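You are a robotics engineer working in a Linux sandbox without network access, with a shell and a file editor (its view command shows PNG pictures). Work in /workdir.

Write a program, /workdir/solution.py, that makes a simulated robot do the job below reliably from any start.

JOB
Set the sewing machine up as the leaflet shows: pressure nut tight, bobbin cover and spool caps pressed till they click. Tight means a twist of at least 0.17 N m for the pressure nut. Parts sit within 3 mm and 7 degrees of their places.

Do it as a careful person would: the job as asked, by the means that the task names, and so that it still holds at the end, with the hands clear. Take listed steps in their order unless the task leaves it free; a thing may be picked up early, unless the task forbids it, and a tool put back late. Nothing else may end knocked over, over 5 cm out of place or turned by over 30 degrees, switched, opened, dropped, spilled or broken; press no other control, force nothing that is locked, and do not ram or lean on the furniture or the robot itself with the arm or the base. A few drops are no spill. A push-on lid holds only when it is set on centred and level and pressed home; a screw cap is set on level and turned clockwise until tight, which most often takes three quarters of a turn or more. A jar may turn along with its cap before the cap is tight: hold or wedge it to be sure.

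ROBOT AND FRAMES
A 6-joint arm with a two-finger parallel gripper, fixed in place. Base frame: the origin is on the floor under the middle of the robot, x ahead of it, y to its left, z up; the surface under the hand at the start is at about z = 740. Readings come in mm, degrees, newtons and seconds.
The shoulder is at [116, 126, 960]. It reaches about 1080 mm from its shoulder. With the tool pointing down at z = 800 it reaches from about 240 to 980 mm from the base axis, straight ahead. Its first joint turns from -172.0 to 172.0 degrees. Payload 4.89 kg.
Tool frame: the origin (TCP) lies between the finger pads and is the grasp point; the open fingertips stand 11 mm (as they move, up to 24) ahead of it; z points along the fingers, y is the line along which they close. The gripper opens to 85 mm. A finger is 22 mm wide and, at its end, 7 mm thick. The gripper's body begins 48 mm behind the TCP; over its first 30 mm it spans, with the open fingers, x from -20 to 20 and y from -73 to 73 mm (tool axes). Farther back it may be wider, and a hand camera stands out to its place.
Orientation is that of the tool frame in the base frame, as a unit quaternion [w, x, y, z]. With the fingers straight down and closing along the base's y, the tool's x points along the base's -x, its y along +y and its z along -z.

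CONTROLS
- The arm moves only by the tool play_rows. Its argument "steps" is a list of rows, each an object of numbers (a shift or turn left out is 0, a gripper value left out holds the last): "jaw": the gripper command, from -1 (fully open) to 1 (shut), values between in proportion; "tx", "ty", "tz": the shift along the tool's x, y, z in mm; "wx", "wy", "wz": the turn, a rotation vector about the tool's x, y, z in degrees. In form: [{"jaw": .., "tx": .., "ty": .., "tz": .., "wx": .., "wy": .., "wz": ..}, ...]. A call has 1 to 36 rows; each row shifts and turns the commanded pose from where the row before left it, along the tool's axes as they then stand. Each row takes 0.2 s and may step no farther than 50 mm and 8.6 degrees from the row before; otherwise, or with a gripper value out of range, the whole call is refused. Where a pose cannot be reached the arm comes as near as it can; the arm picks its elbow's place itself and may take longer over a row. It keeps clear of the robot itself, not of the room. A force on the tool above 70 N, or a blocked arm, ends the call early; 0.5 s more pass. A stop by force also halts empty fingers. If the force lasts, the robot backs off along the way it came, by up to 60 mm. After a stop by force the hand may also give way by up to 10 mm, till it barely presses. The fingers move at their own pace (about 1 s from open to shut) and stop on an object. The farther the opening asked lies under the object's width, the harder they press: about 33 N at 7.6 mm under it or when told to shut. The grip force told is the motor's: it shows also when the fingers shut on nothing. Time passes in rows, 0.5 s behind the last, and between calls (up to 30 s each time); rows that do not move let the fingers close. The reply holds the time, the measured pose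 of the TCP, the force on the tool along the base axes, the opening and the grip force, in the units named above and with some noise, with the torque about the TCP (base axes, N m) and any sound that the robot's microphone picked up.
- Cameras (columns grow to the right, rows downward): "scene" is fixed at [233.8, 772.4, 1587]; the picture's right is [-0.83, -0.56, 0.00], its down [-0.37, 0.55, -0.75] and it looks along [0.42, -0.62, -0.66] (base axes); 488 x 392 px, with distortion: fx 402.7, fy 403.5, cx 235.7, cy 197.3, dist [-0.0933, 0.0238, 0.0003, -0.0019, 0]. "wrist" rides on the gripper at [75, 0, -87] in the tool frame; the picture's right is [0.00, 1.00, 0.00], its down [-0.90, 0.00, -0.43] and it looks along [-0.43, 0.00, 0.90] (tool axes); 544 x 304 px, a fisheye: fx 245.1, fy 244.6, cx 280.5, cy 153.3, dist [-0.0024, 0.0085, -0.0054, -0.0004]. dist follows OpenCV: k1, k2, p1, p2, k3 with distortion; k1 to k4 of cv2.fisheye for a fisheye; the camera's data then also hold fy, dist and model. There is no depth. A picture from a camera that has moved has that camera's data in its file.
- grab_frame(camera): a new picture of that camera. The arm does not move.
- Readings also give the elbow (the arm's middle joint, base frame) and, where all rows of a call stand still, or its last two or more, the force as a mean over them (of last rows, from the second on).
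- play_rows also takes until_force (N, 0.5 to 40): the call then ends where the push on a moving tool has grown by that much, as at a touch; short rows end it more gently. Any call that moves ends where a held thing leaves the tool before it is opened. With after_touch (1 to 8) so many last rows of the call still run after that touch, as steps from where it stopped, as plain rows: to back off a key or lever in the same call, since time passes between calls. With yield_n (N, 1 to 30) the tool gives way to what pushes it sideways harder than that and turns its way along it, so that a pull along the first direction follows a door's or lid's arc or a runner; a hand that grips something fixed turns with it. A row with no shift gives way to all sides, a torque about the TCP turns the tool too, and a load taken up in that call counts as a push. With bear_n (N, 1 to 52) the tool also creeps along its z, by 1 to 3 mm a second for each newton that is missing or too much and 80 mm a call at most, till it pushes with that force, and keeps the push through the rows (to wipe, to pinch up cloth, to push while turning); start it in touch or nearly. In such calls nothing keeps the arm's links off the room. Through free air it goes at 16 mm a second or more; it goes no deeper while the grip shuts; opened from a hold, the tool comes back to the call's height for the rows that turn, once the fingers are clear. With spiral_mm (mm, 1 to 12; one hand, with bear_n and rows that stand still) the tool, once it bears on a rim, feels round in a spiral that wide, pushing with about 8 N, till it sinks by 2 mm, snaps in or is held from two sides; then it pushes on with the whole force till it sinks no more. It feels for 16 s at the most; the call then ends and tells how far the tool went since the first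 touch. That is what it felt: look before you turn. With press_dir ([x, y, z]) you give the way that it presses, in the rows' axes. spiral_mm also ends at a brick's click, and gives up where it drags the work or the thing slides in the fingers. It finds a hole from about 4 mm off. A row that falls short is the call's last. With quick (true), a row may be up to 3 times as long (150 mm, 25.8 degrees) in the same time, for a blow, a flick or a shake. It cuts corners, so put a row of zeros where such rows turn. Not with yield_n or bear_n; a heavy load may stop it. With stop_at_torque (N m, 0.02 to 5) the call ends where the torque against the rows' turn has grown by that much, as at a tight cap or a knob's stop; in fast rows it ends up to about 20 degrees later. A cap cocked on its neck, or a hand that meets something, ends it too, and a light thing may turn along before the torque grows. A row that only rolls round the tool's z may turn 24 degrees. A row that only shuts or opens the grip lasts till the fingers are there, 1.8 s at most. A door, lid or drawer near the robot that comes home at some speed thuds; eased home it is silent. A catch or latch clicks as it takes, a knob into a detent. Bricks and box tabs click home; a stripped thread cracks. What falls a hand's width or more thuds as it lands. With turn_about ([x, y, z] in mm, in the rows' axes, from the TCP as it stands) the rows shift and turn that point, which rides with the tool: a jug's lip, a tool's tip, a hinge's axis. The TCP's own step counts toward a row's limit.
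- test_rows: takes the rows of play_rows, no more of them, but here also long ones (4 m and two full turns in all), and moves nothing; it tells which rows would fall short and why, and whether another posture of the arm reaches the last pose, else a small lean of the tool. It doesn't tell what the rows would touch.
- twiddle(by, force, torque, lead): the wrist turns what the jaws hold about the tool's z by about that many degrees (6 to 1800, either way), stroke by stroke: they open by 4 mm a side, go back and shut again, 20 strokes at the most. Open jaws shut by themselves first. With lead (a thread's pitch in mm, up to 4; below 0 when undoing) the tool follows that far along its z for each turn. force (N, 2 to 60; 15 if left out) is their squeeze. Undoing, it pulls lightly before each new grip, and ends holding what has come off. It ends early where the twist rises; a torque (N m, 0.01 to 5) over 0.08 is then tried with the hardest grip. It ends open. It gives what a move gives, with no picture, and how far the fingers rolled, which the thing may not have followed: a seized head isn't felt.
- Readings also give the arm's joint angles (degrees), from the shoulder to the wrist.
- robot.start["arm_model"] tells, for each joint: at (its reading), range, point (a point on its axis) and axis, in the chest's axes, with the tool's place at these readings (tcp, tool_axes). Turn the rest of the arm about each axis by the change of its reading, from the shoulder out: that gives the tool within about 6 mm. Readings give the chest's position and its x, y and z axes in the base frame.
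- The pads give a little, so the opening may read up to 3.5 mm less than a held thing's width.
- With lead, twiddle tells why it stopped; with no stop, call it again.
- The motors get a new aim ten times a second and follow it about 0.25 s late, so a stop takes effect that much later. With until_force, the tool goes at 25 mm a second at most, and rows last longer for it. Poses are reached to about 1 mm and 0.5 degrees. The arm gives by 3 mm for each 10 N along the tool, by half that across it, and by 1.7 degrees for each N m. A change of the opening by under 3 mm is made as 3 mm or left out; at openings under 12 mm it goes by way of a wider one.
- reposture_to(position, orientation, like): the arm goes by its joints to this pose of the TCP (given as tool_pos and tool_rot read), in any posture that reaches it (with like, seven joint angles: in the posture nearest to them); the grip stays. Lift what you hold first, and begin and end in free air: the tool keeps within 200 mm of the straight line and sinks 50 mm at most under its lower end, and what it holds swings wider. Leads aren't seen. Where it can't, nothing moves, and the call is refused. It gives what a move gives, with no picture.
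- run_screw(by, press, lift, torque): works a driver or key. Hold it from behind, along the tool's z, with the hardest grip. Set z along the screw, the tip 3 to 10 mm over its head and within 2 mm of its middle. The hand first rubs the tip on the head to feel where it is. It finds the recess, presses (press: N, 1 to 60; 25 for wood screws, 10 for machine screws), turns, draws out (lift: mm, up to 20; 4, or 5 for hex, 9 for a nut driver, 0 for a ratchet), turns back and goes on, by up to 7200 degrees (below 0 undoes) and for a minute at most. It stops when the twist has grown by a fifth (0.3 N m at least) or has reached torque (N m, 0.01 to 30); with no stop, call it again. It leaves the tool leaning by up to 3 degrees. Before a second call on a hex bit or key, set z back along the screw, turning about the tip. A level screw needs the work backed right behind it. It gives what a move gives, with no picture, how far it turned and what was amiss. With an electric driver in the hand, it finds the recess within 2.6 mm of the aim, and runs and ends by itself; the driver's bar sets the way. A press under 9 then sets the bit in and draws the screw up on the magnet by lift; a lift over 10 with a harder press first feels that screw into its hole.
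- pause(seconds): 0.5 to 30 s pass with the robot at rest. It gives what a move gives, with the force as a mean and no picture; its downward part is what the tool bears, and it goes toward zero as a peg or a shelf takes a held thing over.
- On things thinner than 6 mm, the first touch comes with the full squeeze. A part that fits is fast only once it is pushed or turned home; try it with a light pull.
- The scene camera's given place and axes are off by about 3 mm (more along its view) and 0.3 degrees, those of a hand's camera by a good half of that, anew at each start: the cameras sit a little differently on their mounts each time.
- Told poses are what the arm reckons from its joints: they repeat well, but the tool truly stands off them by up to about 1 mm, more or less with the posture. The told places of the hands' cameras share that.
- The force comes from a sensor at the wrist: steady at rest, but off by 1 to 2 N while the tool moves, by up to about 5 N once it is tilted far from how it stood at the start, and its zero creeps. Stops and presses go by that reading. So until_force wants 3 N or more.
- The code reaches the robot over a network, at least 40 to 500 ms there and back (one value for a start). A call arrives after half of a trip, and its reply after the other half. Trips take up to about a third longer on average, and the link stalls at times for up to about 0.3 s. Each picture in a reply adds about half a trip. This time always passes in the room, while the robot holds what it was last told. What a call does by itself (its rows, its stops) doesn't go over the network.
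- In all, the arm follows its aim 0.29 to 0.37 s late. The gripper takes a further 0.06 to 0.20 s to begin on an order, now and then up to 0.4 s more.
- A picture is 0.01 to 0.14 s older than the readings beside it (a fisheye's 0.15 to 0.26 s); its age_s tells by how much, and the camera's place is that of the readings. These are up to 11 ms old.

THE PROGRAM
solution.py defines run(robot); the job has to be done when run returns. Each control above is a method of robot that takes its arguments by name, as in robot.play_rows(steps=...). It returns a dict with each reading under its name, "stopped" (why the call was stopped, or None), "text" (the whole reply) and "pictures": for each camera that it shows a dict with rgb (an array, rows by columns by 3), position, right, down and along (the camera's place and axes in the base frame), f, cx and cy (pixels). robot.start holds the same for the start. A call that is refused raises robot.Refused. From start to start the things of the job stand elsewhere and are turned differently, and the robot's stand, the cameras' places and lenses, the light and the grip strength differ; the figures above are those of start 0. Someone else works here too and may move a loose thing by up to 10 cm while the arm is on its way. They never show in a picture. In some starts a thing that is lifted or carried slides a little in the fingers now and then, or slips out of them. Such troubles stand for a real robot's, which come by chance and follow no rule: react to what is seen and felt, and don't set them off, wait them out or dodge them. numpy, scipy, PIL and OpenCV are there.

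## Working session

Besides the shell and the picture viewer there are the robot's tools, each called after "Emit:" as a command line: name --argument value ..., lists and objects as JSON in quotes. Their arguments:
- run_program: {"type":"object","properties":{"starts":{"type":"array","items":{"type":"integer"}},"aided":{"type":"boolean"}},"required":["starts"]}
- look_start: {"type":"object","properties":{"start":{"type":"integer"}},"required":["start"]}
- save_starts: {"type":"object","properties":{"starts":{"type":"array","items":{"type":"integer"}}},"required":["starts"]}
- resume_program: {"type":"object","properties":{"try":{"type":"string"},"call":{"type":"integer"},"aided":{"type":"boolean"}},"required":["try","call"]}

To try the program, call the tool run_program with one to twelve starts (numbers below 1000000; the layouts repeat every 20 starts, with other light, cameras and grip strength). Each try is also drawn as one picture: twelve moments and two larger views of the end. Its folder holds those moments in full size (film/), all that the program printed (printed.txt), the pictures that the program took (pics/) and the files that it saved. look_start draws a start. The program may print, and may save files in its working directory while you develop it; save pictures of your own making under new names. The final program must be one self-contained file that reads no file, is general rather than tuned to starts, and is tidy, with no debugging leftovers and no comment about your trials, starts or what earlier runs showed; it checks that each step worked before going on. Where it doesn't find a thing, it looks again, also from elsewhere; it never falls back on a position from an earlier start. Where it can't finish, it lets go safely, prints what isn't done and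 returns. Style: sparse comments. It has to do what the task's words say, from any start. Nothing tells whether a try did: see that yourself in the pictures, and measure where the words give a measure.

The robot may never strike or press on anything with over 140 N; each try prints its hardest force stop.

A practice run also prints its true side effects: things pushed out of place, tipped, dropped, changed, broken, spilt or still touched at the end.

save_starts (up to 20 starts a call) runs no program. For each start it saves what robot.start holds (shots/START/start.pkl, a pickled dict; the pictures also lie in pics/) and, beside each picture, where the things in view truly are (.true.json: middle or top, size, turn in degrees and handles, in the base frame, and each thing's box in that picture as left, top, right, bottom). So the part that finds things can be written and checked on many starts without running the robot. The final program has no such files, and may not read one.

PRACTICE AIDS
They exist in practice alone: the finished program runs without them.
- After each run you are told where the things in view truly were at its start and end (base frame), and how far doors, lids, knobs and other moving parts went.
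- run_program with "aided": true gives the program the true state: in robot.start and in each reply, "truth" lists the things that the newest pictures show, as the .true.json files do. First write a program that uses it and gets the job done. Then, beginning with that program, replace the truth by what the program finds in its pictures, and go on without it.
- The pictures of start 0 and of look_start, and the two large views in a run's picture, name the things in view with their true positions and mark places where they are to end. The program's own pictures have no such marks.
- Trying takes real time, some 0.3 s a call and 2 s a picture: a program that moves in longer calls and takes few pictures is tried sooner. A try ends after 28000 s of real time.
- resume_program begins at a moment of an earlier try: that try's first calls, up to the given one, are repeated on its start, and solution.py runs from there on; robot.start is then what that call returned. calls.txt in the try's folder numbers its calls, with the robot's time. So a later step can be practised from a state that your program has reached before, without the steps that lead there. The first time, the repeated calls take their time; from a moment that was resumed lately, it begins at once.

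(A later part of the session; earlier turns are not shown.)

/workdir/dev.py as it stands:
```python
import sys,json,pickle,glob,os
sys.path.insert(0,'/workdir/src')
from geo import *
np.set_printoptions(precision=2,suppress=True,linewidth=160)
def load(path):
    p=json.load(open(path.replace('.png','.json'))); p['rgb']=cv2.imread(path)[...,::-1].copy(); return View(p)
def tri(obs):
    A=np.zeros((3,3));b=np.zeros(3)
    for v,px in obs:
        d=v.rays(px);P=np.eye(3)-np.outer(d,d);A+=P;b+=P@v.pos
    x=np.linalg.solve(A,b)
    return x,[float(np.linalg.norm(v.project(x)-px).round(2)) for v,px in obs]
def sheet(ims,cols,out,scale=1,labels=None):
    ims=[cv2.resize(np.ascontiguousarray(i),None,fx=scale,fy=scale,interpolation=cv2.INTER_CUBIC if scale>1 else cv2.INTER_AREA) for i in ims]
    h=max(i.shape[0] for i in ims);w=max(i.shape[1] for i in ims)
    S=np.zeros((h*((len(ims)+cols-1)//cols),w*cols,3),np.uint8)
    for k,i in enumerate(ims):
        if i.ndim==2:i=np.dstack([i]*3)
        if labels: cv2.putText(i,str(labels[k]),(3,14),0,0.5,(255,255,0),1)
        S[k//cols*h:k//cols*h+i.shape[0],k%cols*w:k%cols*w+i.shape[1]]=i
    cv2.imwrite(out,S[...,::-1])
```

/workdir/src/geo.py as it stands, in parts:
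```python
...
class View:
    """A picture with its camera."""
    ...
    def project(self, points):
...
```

```bash
cd /workdir; cut -c1-330 runs/004_start0/printed.txt | head -104 | grep -v look | cut -c1-260
```

```text
go [ 373.6  563.9 1191.5] err [0.33 0.56 0.29] [ 0.22 -0.05  0.28] None [-0.4, -0.2, -1.9] 85.1 [33.9, 11.3, 0.0, 79.2, 90.6, 48.7, 0.3]
go [ 373.6  563.9 1191.5] err [0.73 0.46 0.19] [ 0.06 -0.    0.12] None [-0.9, -0.6, -1.9] 85.1 [33.8, 11.3, 0.0, 79.2, 90.4, 48.5, 90.0]
go [ 373.6  563.9 1191.5] err [0.73 0.56 0.09] [ 0.06  0.05 -0.16] None [-0.7, -0.6, -2.0] 59.2 [33.8, 11.3, 0.0, 79.2, 90.4, 48.5, 89.8]
go [ 373.6  563.9 1191.5] err [0.73 0.56 0.19] [ 0.06  0.05 -0.16] None [-1.0, -0.6, -2.0] 42.4 [33.8, 11.3, 0.0, 79.2, 90.4, 48.5, 89.8]
go [ 373.6  563.9 1191.5] err [0.73 0.56 0.19] [ 0.06  0.05 -0.16] None [-0.9, -0.7, -2.1] 30.4 [33.8, 11.3, 0.0, 79.2, 90.4, 48.5, 89.8]
go [ 373.6  563.9 1191.5] err [0.73 0.56 0.19] [ 0.06  0.05 -0.16] None [-0.6, -0.6, -2.0] 12.5 [33.8, 11.3, 0.0, 79.2, 90.4, 48.5, 89.8]
go [ 373.6  563.9 1191.5] err [0.73 0.56 0.19] [ 0.06  0.05 -0.16] None [-0.6, -0.8, -1.9] 0.0 [33.8, 11.3, 0.0, 79.2, 90.4, 48.5, 89.8]
go [ 373.6  563.9 1191.5] err [0.63 0.66 0.49] [-0.25 -0.07 -0.03] None [-1.2, -1.0, -2.1] 0.0 [33.7, 11.3, 0.0, 79.3, 90.6, 48.3, -0.1]
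go [ 633.  308. 1100.] err [ 0.5 -0.7  0.3] [-0.11  0.   -0.11] None [0.5, -0.1, 0.4] 85.1 [16.3, 20.0, 0.0, 72.5, 92.5, 89.9, 16.2]
go [ 663.  118. 1025.] err [-0.2 -0.5  0.6] [-0.23  0.   -0.11] None [0.6, -0.5, 1.1] 85.1 [-1.6, 16.4, 0.0, 88.3, 104.8, 89.8, -1.8]
go [ 663.   38. 1025.] err [ 0.1 -1.4  0.9] [-0.23 -0.11 -0.11] None [0.0, 0.5, 0.7] 85.1 [-9.4, 15.1, 0.0, 90.1, 105.2, 89.8, -9.6]
go [ 663.  -52. 1025.] err [ 0.4 -0.4  0.6] [-0.23  0.   -0.11] None [0.4, 0.0, 0.2] 85.1 [-17.8, 15.3, 0.0, 89.8, 105.1, 89.8, -18.0]
go [ 663.  -52. 1025.] err [-0.1 -0.3  0.7] [-0.08 -0.08  0.16] None [0.5, -0.1, 0.2] 85.1 [-17.8, 15.3, 0.0, 89.8, 104.9, 90.0, -107.7]
go [ 663.   38. 1025.] err [0. 0. 1.] [-0.08  0.08  0.16] None [0.5, -0.2, 0.8] 85.1 [-9.2, 15.2, 0.0, 89.9, 105.0, 90.1, -99.0]
go [ 663.   38. 1025.] err [ 0.1 -0.3  1. ] [-0.25 -0.05  0.13] None [0.5, -0.6, 0.6] 85.1 [-9.2, 15.2, 0.0, 89.8, 104.9, 90.1, -159.1]
go [ 663.   38. 1025.] err [ 0.3 -0.4  1.4] [ 0.   -0.23 -0.23] None [0.7, 0.0, 0.7] 85.1 [-9.2, 15.0, 0.0, 90.1, 105.4, 90.0, -9.4]
go [ 663.  -52. 1025.] err [ 0.5 -0.8  1.3] [-0.08  0.08  0.  ] None [0.4, -0.8, 1.0] 85.1 [-17.8, 15.2, 0.0, 89.8, 105.2, 89.9, 72.2]
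go [ 663.   38. 1025.] err [ 0.  -0.5  1.4] [-0.08 -0.08 -0.16] None [0.1, -0.7, 0.5] 85.1 [-9.2, 15.0, 0.0, 90.1, 105.3, 90.1, 80.6]
go [ 663.  118. 1025.] err [0.1 0.2 0.7] [-0.08 -0.24 -0.08] None [0.5, -0.7, 0.5] 85.1 [-1.4, 16.5, 0.0, 88.3, 104.8, 90.2, 88.4]
go [ 663.  118. 1025.] err [ 0.1 -0.2  1.2] [-0.11 -0.03  0.34] None [0.7, -0.3, 0.8] 85.1 [-1.5, 16.4, 0.0, 88.3, 104.8, 90.1, 148.7]
go [ 663.  218. 1030.] err [ 0.2 -0.5  0.3] [ 0.08 -0.24  0.16] None [0.7, -0.3, 0.5] 85.1 [7.8, 20.0, 0.0, 82.8, 102.7, 90.2, 98.0]
go [663. 218. 830.] err [ 0.1 -0.3  0.5] [ 0.   -0.16 -0.16] None [0.7, -0.3, 0.7] 85.1 [7.8, 31.8, 0.0, 97.5, 129.3, 90.1, 97.6]
go [663.3 218.  830. ] err [-0.3 -0.3  0.8] [ 0.   -0.16 -0.16] None [0.6, -0.3, 0.7] 85.1 [7.8, 31.8, 0.0, 97.6, 129.4, 90.1, 97.6]
go [663.6 218.  830. ] err [-0.2 -1.1  0.7] [ 0.   -0.16 -0.16] None [0.5, 0.2, 0.3] 85.1 [7.7, 31.8, 0.0, 97.5, 129.4, 90.1, 97.5]
go [663.6 218.3 830. ] err [-0.2 -1.4  0.7] [ 0.   -0.16 -0.16] None [0.4, -0.3, 0.3] 85.1 [7.7, 31.8, 0.0, 97.6, 129.4, 90.1, 97.5]
go [663.6 218.  830. ] err [-0.2 -1.1  0.7] [ 0.   -0.16 -0.16] None [0.4, 0.0, 0.2] 85.1 [7.7, 31.8, 0.0, 97.6, 129.4, 90.1, 97.5]
go [663.3 218.  830. ] err [ 0.1 -1.1  0.7] [ 0.   -0.16 -0.16] None [0.8, 0.0, 0.4] 85.1 [7.7, 31.8, 0.0, 97.6, 129.4, 90.1, 97.5]
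go [663.3 218.  830.3] err [ 0.1 -1.1  0.4] [ 0.   -0.16 -0.16] None [0.3, 0.0, 0.1] 85.1 [7.7, 31.8, 0.0, 97.6, 129.4, 90.1, 97.5]
go [663.3 218.  830. ] err [ 0.1 -1.1  0.7] [ 0.   -0.16 -0.16] None [0.7, 0.0, 0.3] 85.1 [7.7, 31.8, 0.0, 97.6, 129.4, 90.1, 97.5]
go [663.3 218.  830. ] err [ 0.1 -1.1  0.7] [ 0.   -0.16 -0.16] None [0.8, -0.1, 0.2] 85.1 [7.7, 31.8, 0.0, 97.6, 129.4, 90.1, 97.5]
go [664.3 218.  830. ] err [-0.2 -0.7  0.8] [ 0.   -0.16 -0.16] None [0.7, -0.2, 0.2] 85.1 [7.8, 31.9, 0.0, 97.4, 129.3, 90.1, 97.6]
go [664.3 219.  830. ] err [ 0.4 -0.3  0.7] [ 0.   -0.16 -0.16] None [0.4, -0.3, 0.1] 85.1 [7.9, 32.0, 0.0, 97.2, 129.2, 90.1, 97.7]
go [603. 358. 850.] err [ 0.7 -1.4  0.6] [ 0.   -0.16 -0.16] None [0.2, -0.3, 0.3] 85.1 [21.4, 31.2, 0.0, 95.0, 126.1, 90.1, 111.2]
go [527. 270. 802.] err [ 0.7 -0.2  0.3] [ 0.   -0.16 -0.16] None [0.2, -0.6, 0.4] 85.1 [15.7, 24.3, 0.0, 116.4, 140.6, 90.2, 105.4]
go [527. 270. 802.] err [ 0.8 -0.1  0.5] [-0.11 -0.23  0.11] None [0.4, -0.6, 0.7] 85.1 [15.6, 24.2, 0.0, 116.5, 140.9, 89.9, 15.7]
go [522. 400. 801.] err [0.3 0.  0.1] [-0.32 -0.16  0.08] None [0.6, -0.3, 0.4] 85.1 [28.3, 31.4, 0.0, 104.2, 135.7, 90.3, 118.4]
go [522. 400. 801.] err [ 0.4 -0.2  0.3] [ 0.   -0.34  0.  ] None [0.6, -0.3, 0.6] 85.1 [28.2, 31.4, 0.0, 104.3, 135.8, 90.1, 28.2]
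go [596. 386. 801.] err [ 0.8 -0.2  0. ] [ 0.08  0.08 -0.08] None [0.5, 0.0, 0.6] 85.1 [24.0, 36.5, 0.0, 94.7, 131.2, 89.9, 113.9]
go [596. 386. 801.] err [0.3 0.  0. ] [ 0.    0.11 -0.23] None [0.7, -0.4, 0.3] 85.1 [24.0, 36.5, 0.0, 94.8, 131.2, 90.0, 23.8]
go [678. 440. 801.] err [ 0.8  0.1 -0.2] [ 0.16  0.   -0.16] None [0.7, -0.9, 0.6] 85.1 [25.2, 47.5, 0.0, 73.8, 121.2, 89.9, 115.1]
go [678. 440. 801.] err [0.8 0.  0.1] [ 0.11  0.   -0.11] None [0.7, -0.5, 0.8] 85.1 [25.3, 47.4, 0.0, 74.0, 121.4, 90.0, 25.2]
go [770. 409. 805.] err [ 0.  -0.4 -0.8] [ 0.24 -0.08 -0.08] None [0.4, 0.1, 0.6] 85.1 [20.5, 55.3, 0.0, 58.0, 113.0, 90.0, 110.4]
go [770. 409. 805.] err [ 0.4 -0.4 -0.3] [ 0.23 -0.11 -0.11] None [0.6, -0.4, 0.8] 85.1 [20.6, 55.2, 0.0, 58.2, 113.5, 90.2, 20.4]
go [433. 358. 900.] err [ 1.  -0.4  0.3] [ 0.11 -0.34  0.  ] None [1.0, -0.4, 1.0] 85.1 [28.8, 11.5, 0.0, 115.2, 127.0, 90.3, 28.8]
go [473. 158. 880.] err [ 1.2 -0.2 -0.1] [-0.04  0.23 -0.11] None [1.1, 0.5, 3.2] 85.1 [5.0, 11.1, 0.0, 152.2, 203.0, 93.1, 3.8]
go [473. -42. 880.] err [ 1.5 79.4  0.3] [-0.04  0.01 -0.11] None [0.4, 0.9, 3.5] 85.1 [-22.5, 5.8, 0.0, 159.0, 202.5, 75.8, -17.7]
go [ 433. -242.  900.] err [ 0.8 80.1  0.9] [-0.46 -0.11 -0.34] None [0.2, -1.3, 1.2] 85.1 [-42.8, -3.3, 0.0, 131.2, 127.8, 89.7, -43.1]
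go [ 433. -242.  900.] err [ 1.2 80.1  0.7] [-0.11 -0.11 -0.23] None [0.3, -1.0, 1.3] 85.1 [-42.7, -3.2, 0.0, 131.2, 128.0, 89.9, -42.9]
go [ 548. -255.  900.] err [ 1.4 80.6  0.7] [-0.11  0.   -0.23] None [0.8, -0.4, 1.4] 85.1 [-34.6, 11.8, 0.0, 114.7, 126.4, 89.9, -34.9]
go [ 548. -255.  795.] err [ 1.  79.5  0.3] [-0.11  0.   -0.23] None [0.9, -0.3, 1.0] 85.1 [-34.8, 23.1, 0.0, 120.0, 143.0, 89.9, -35.0]
go [ 548. -255.  900.] err [ 0.6 80.6  0.9] [-0.11 -0.11 -0.23] None [0.4, -0.9, 0.5] 85.1 [-34.7, 11.7, 0.0, 114.9, 126.6, 89.9, -34.9]
go [ 548. -255.  900.] err [ 1.1 79.9  0.6] [-0.08 -0.08 -0.32] None [0.9, -0.5, 1.1] 85.1 [-34.7, 11.9, 0.0, 114.6, 126.4, 90.0, -125.0]
go [ 548. -255.  795.] err [ 1.6 79.6  0.3] [-0.24 -0.08 -0.16] None [0.9, 0.0, 0.9] 85.1 [-34.7, 23.2, 0.0, 119.8, 142.8, 90.0, -124.8]
go [ 548. -255.  900.] err [ 0.8 80.1  0.8] [-0.   -0.16 -0.16] None [0.1, -0.2, 0.2] 85.1 [-34.7, 11.8, 0.0, 114.7, 126.4, 90.0, -124.8]
go [ 598. -226.  900.] err [-8.  78.   5.5] [-0.69 -2.06 -2.18] None [-36.7, -8.8, 15.1] 85.1 [-30.3, 14.7, 0.0, 110.7, 126.8, 88.4, -32.5]
go [ 598. -226.  795.] err [ -9.6  78.2 104.2] [-2.98 -5.85 -4.81] stopped in row 2: the force on the tool passed its limit at 135 N (the readings are from after the stop); the commanded pose is now the measured one [-1.7, -0.9, 0.6] 85.6 [-32.4, 13.7, 0.0, 11
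go [ 588.4 -147.8  900. ] err [-1.8 -0.8  0.4] [1.   1.97 0.92] None [-15.1, -1.2, 5.3] 86.1 [-31.6, 14.1, 0.0, 112.7, 129.0, 86.2, -35.5]
go [ 598. -226.  900.] err [-0.4 -1.   1.5] [-2.59  1.46  1.78] None [0.9, 0.0, 0.7] 85.1 [-35.1, 20.2, 0.0, 102.7, 121.7, 92.6, -123.3]
go [ 598. -226.  795.] err [-5.3 -4.1  1.6] [-2.67  1.38  1.78] None [0.6, -0.8, 1.2] 85.1 [-35.6, 29.4, 0.0, 108.2, 136.3, 92.6, -123.7]
go [ 598. -226.  900.] err [-1.3 -1.   1.7] [-2.59  1.46  1.86] None [0.5, -0.5, 0.1] 85.1 [-35.1, 20.1, 0.0, 102.9, 121.7, 92.6, -123.2]
go [ 593. -325.  900.] err [-4.1 -0.5  4.3] [1.49 2.41 2.06] None [0.8, 0.0, 0.4] 85.1 [-43.0, 24.3, 0.0, 96.3, 119.9, 92.7, -40.9]
go [ 593. -325.  850.] err [-5.5 -2.2  4.5] [1.49 2.41 1.83] None [0.7, -0.3, 1.0] 85.1 [-43.2, 28.1, 0.0, 99.2, 126.5, 92.7, -41.3]
```

View /workdir/runs/004_start0/film.png

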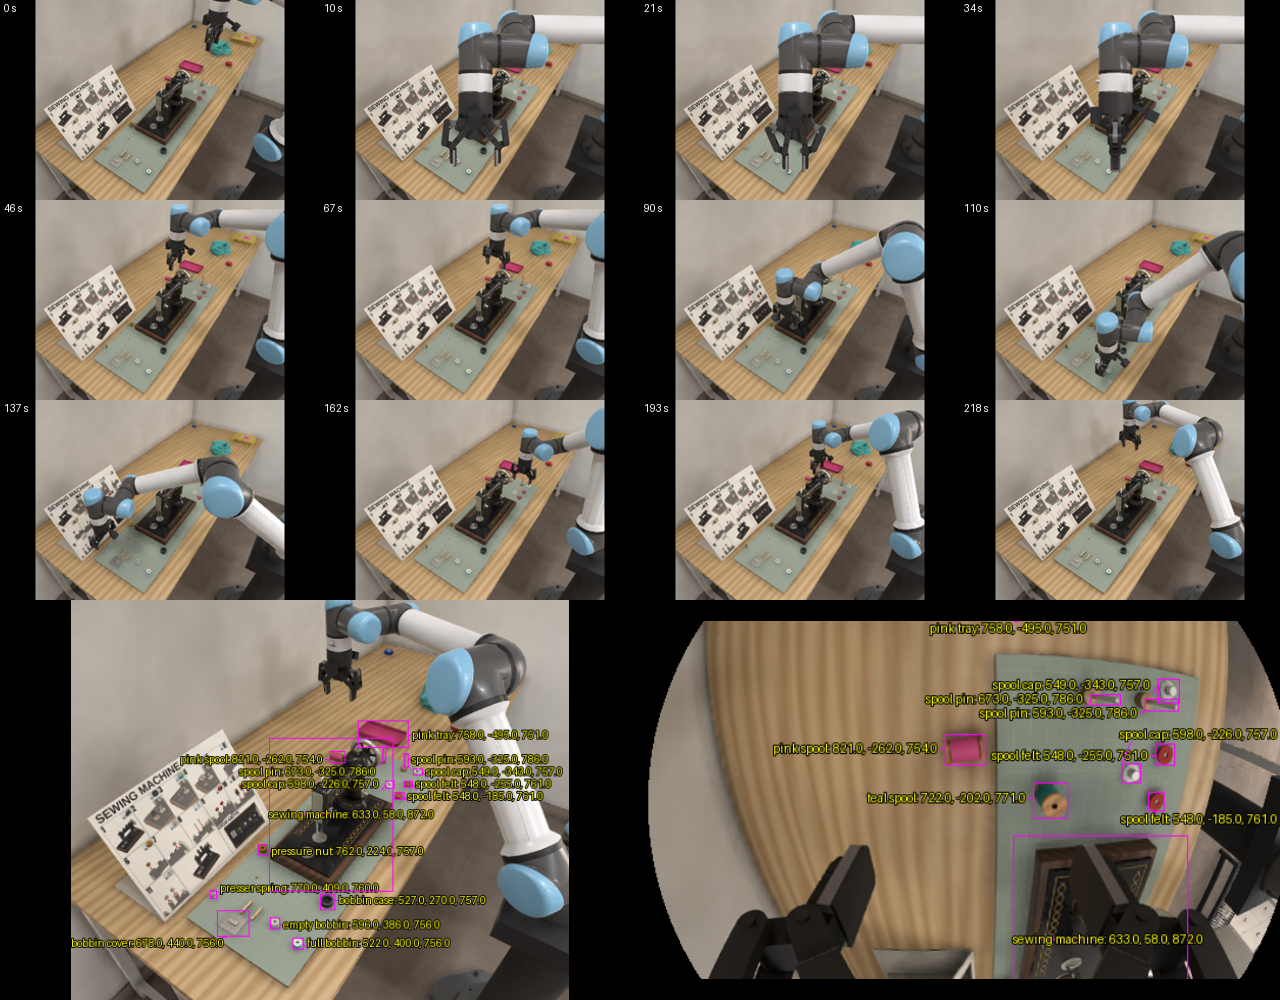

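```bash
cd /workdir
cat >> dev.py <<'E'
def lp(f):
    r,p=pickle.load(open(f,'rb')); v=View(p); v.r=r; v.tp=np.array(r['tool_pos']); v.tR=Rotation.from_quat(np.roll(r['tool_rot'],-1)).as_matrix(); return v
def ortho(v,o,ex,ey,xr,yr,res,grid=10):
    X,Y=np.meshgrid(np.arange(xr[0],xr[1],res),np.arange(yr[0],yr[1],res))
    px=v.project(o+X[...,None]*np.array(ex)+Y[...,None]*np.array(ey)).astype(np.float32)
    im=cv2.remap(v.rgb,px[...,0],px[...,1],cv2.INTER_CUBIC)
    im=(255*(im/255.)**.7).astype(np.uint8)
    if grid:
        for x in range(int(np.ceil(xr[0]/grid))*grid,int(xr[1]),grid):
            for y in range(int(np.ceil(yr[0]/grid))*grid,int(yr[1]),grid):
                cv2.circle(im,(int(round((x-xr[0])/res)),int(round((y-yr[0])/res))),2 if x%(5*grid)==0 and y%(5*grid)==0 else 1,(255,0,0) if x==0 or y==0 else (0,255,255),-1)
    return im
E
ls runs/004_start0 | head -8; cat > t.py <<'E'
from dev import *
ims=[]
for n in (1,13,2,5,9):
    v=lp(f'runs/004_start0/s{n:03d}.pkl')
    ex=v.tR[:,0] if n in(1,13) else v.tR[:,1]
    ims.append(ortho(v,v.tp,ex,v.tR[:,2],(-130,170),(-320,40),.45))
sheet(ims,3,'v/a.png')
v=lp('runs/004_start0/s004.pkl'); print(v.tR.T@(v.pos-v.tp), v.tR.T@v.axes)
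for s in range(20):
    d=pickle.load(open(f'shots/{s}/start.pkl','rb')); v=View(d['pictures']['wrist']); R=Rotation.from_quat(np.roll(d['tool_rot'],-1)).as_matrix()
    print(s,R.T@(v.pos-d['tool_pos']),(R.T@v.axes)[:,2]*100,v.focal,v.centre,d['joint angles'],np.degrees(np.arctan2(-R[1,0],-R[0,0])).round())
E
python3 t.py
```

```text
calls.txt
film
film.png
pics
printed.txt
s001.pkl
s002.pkl
s003.pkl
[ 74.93  -0.41 -87.12] [[-0.   -0.9  -0.43]
 [ 1.   -0.   -0.  ]
 [ 0.   -0.43  0.9 ]]
0 [ 75.4   -0.42 -87.  ] [-42.98   0.03  90.29] [245.1 244.6] [280.5 153.3] [-23.8, -11.3, 0.0, 92.7, 81.5, 90.1, -23.9] 0.0
1 [ 75.3    0.05 -87.1 ] [-42.98   0.05  90.29] [245.1 244.6] [280.5 153.3] [-1.8, -0.2, 0.0, 79.5, 79.3, 90.0, -1.8] -0.0
2 [ 75.6  -0.6 -87.2] [-43.23   0.04  90.17] [245.1 244.6] [280.5 153.3] [-36.9, 4.7, 0.0, 79.3, 83.9, 90.0, -36.9] -0.0
3 [ 74.8   0.3 -86.9] [-43.     0.11  90.28] [245.1 244.6] [280.5 153.3] [-30.7, -0.2, 0.0, 79.7, 79.6, 90.0, -30.7] -0.0
4 [ 75.6   -0.05 -87.  ] [-43.01   0.03  90.28] [245.1 244.6] [280.5 153.3] [-50.7, -13.4, 0.0, 100.1, 86.6, 90.0, -51.1] 0.0
5 [ 75.4  -0.3 -87.1] [-43.07  -0.07  90.25] [245.1 244.6] [280.5 153.3] [-41.0, 7.3, 0.0, 82.5, 89.8, 90.0, -41.1] -0.0
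6 [ 74.5  -0.3 -87.1] [-43.14   0.11  90.21] [245.1 244.6] [280.5 153.3] [-69.4, 2.7, 0.0, 85.9, 88.5, 90.0, -69.6] 0.0
7 [ 75.37   0.07 -87.15] [-43.11  -0.11  90.23] [245.1 244.6] [280.5 153.3] [-0.7, -7.9, 0.0, 84.5, 76.6, 89.9, -0.7] 0.0
8 [ 75.6  -0.3 -87. ] [-43.06  -0.03  90.26] [245.1 244.6] [280.5 153.3] [-72.9, -9.3, 0.0, 88.8, 79.5, 90.0, -72.9] -0.0
9 [ 74.53  -0.3  -87.05] [-42.98   0.01  90.29] [245.1 244.6] [280.5 153.3] [16.8, -16.0, 0.0, 95.3, 79.4, 90.0, 16.8] -0.0
10 [ 74.98  -0.37 -86.85] [-43.03   0.04  90.27] [245.1 244.6] [280.5 153.3] [-89.0, -7.1, 0.0, 86.0, 79.0, 90.1, -89.1] 0.0
11 [ 75.4   -0.25 -87.1 ] [-42.98  -0.13  90.29] [245.1 244.6] [280.5 153.3] [-58.2, -15.9, 0.0, 90.8, 74.9, 90.0, -58.3] 0.0
12 [ 75.    0.  -86.9] [-43.12  -0.14  90.23] [245.1 244.6] [280.5 153.3] [-30.0, -9.2, 0.0, 90.1, 81.0, 90.0, -30.0] -0.0
13 [ 75.4   0.1 -86.9] [-43.09   0.01  90.24] [245.1 244.6] [280.5 153.3] [35.3, 0.6, 0.0, 88.9, 89.5, 90.0, 35.3] -0.0
14 [ 74.57  -0.05 -87.05] [-43.13   0.05  90.22] [245.1 244.6] [280.5 153.3] [15.7, -15.9, 0.0, 98.8, 82.9, 90.0, 15.8] -0.0
15 [ 75.5  -0.1 -86.9] [-43.13  -0.18  90.22] [245.1 244.6] [280.5 153.3] [-5.9, -1.3, 0.0, 92.3, 91.1, 90.0, -5.9] -0.0
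16 [ 75.27   0.45 -87.15] [-42.96  -0.01  90.3 ] [245.1 244.6] [280.5 153.3] [-24.7, -1.0, 0.0, 86.8, 85.7, 90.1, -24.8] 0.0
17 [ 75.1   0.2 -86.8] [-43.13   0.17  90.22] [245.1 244.6] [280.5 153.3] [-73.7, -8.9, 0.0, 86.6, 77.7, 90.0, -73.7] -0.0
18 [ 75.5   -0.25 -86.8 ] [-42.94  -0.03  90.31] [245.1 244.6] [280.5 153.3] [-90.1, 6.1, 0.0, 80.2, 86.3, 90.0, -90.2] 0.0
19 [ 74.67   0.25 -86.75] [-43.08   0.08  90.24] [245.1 244.6] [280.5 153.3] [-44.4, 0.3, 0.0, 80.9, 81.1, 90.1, -44.4] 0.0
```

View /workdir/v/a.png

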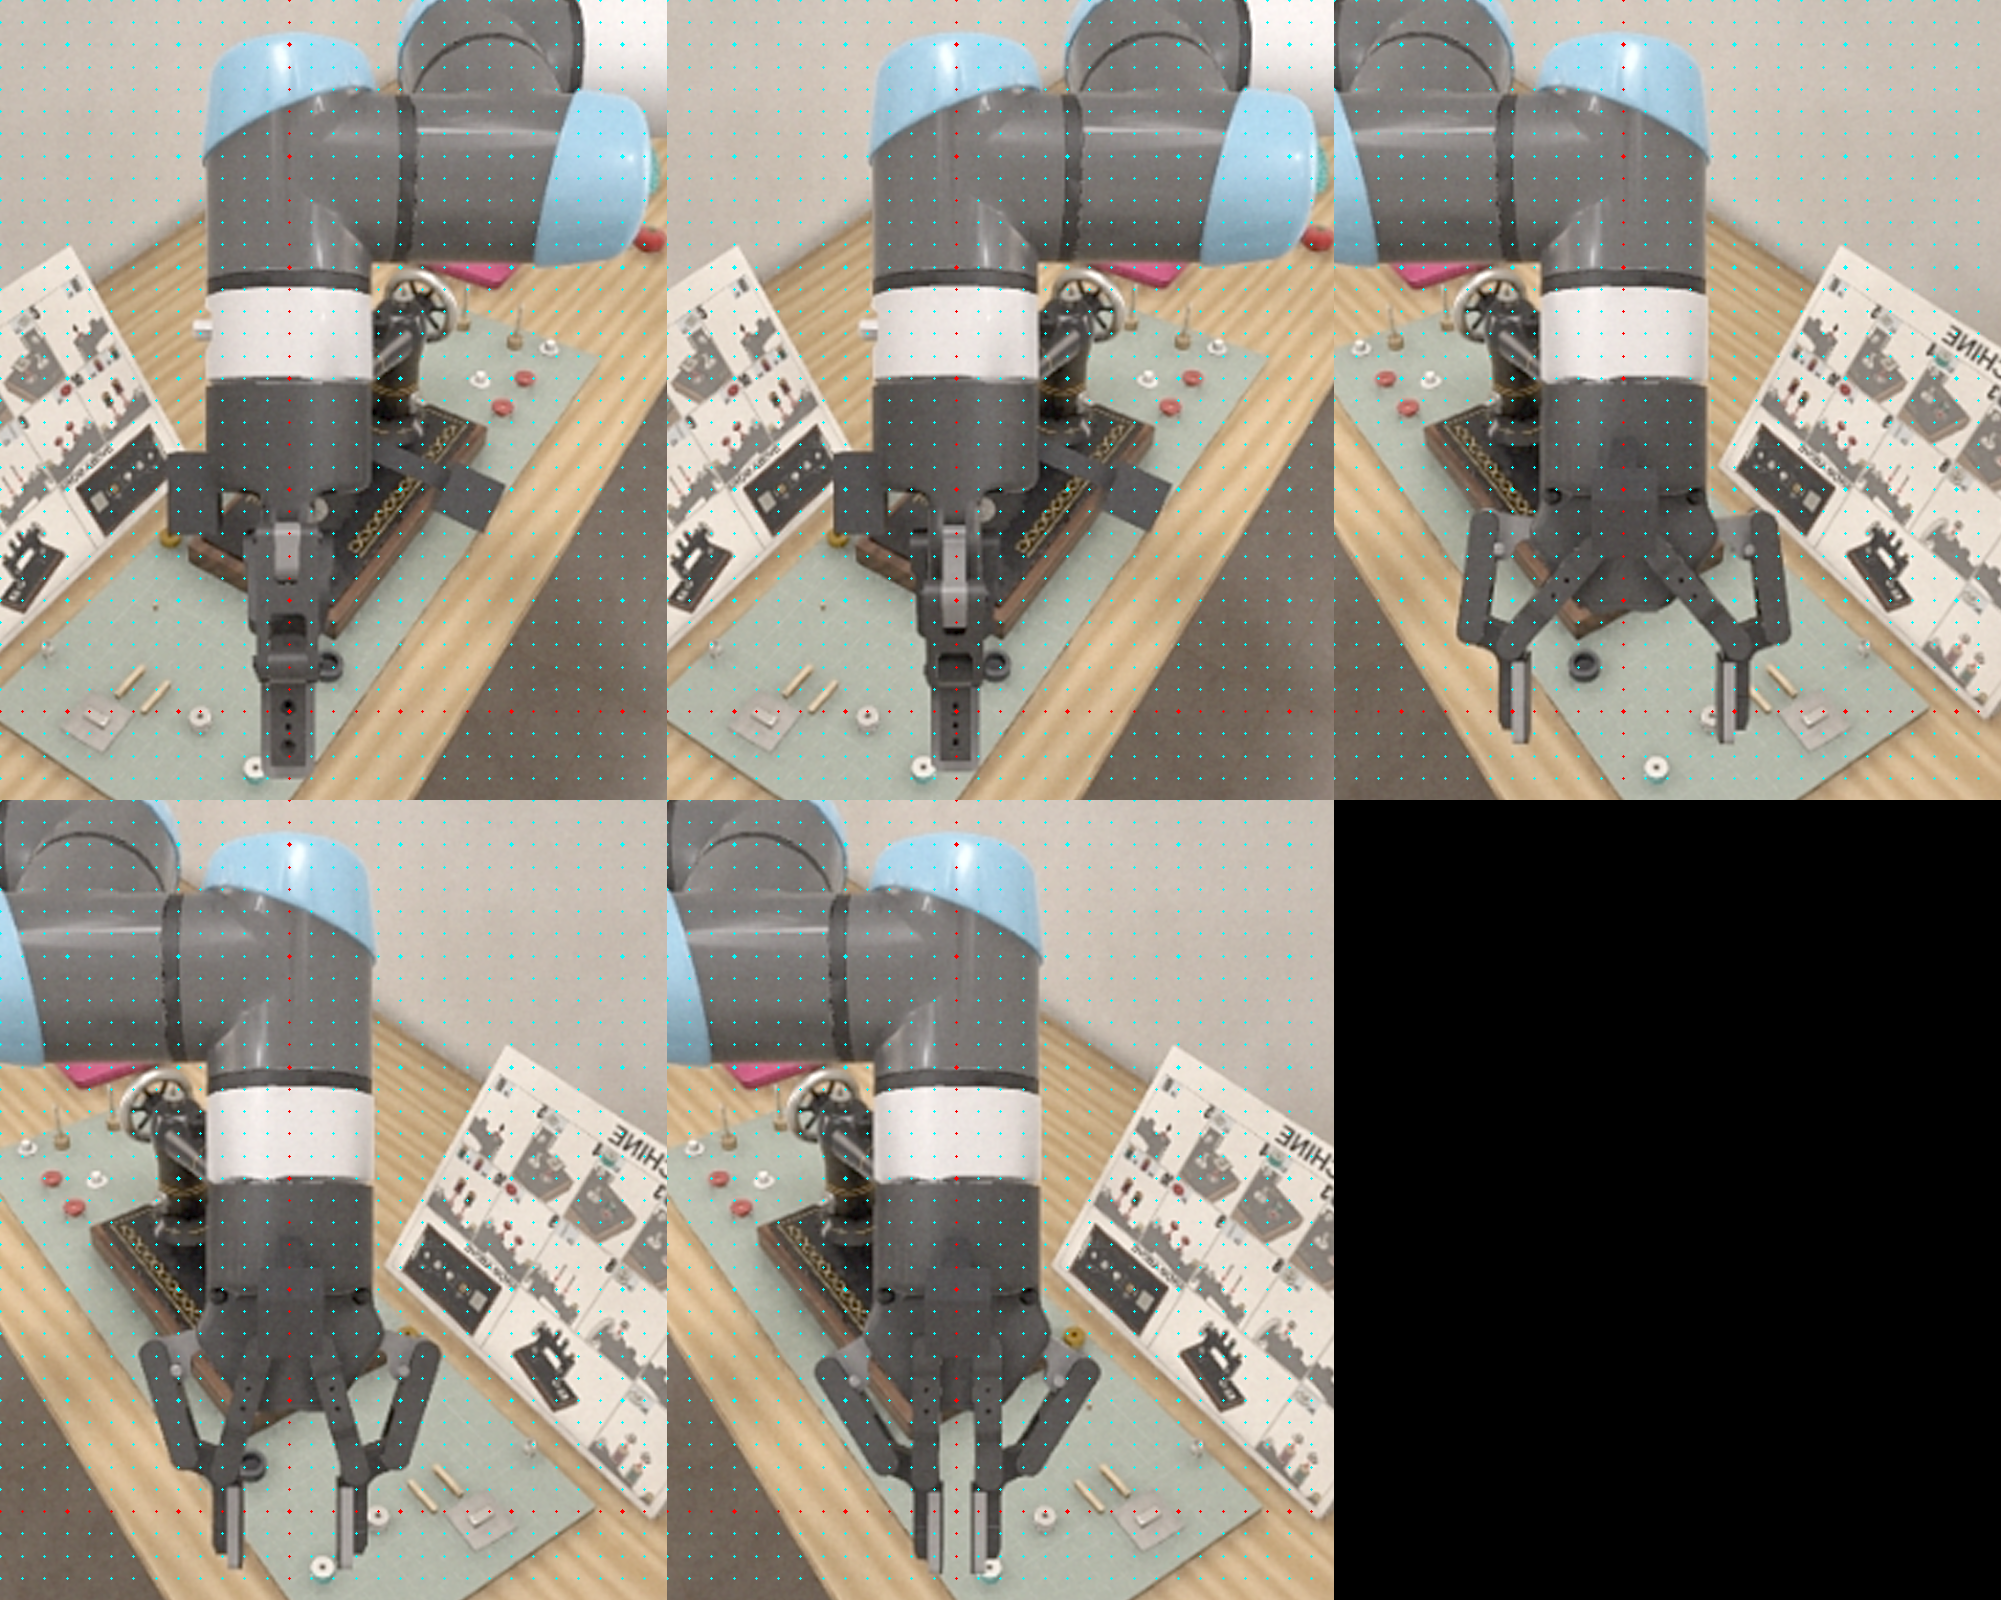

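```bash
cd /workdir
cat > t.py <<'E'
from dev import *
V={n:lp(f'runs/004_start0/s{n:03d}.pkl') for n in range(14,49)}
for n in list(V)[::3]:
    v=V[n]; print(n,v.axes.T@(v.tp-v.pos),np.degrees(Rotation.from_matrix(v.tR.T@v.axes@(V[14].tR.T@V[14].axes).T).as_rotvec()))
sheet([V[n].rgb[20:230,130:430] for n in (14,15,16,17,18,21,23,24,25,27,29,31,33,34,35,36)],4,'v/a.png',1.65,(14,15,16,17,18,21,23,24,25,27,29,31,33,34,35,36))
sheet([V[n].rgb for n in (37,38,39,42,43,45,47,48)],3,'v/b.png',1.2)
E
python3 t.py
```

```text
14 [  0.49  30.42 110.83] [0. 0. 0.]
17 [ -0.59  30.94 111.01] [-0.1  -0.02  0.09]
20 [  0.38  30.85 110.81] [0.03 0.08 0.04]
23 [  0.14  29.96 110.77] [ 0.09 -0.03  0.01]
26 [  0.1   29.95 110.44] [ 0.01 -0.03 -0.04]
29 [  0.23  29.68 110.47] [ 0.01 -0.07  0.03]
32 [  0.4   30.68 110.83] [ 0.06 -0.02  0.09]
35 [  0.25  30.08 110.63] [0.12 0.04 0.09]
38 [  0.23  30.68 111.24] [ 0.09 -0.02  0.04]
41 [  0.22  30.44 110.9 ] [0.03 0.04 0.01]
44 [ -0.31  30.65 110.8 ] [-0.02 -0.03 -0.03]
47 [  0.75  30.33 110.97] [0.05 0.03 0.06]
```

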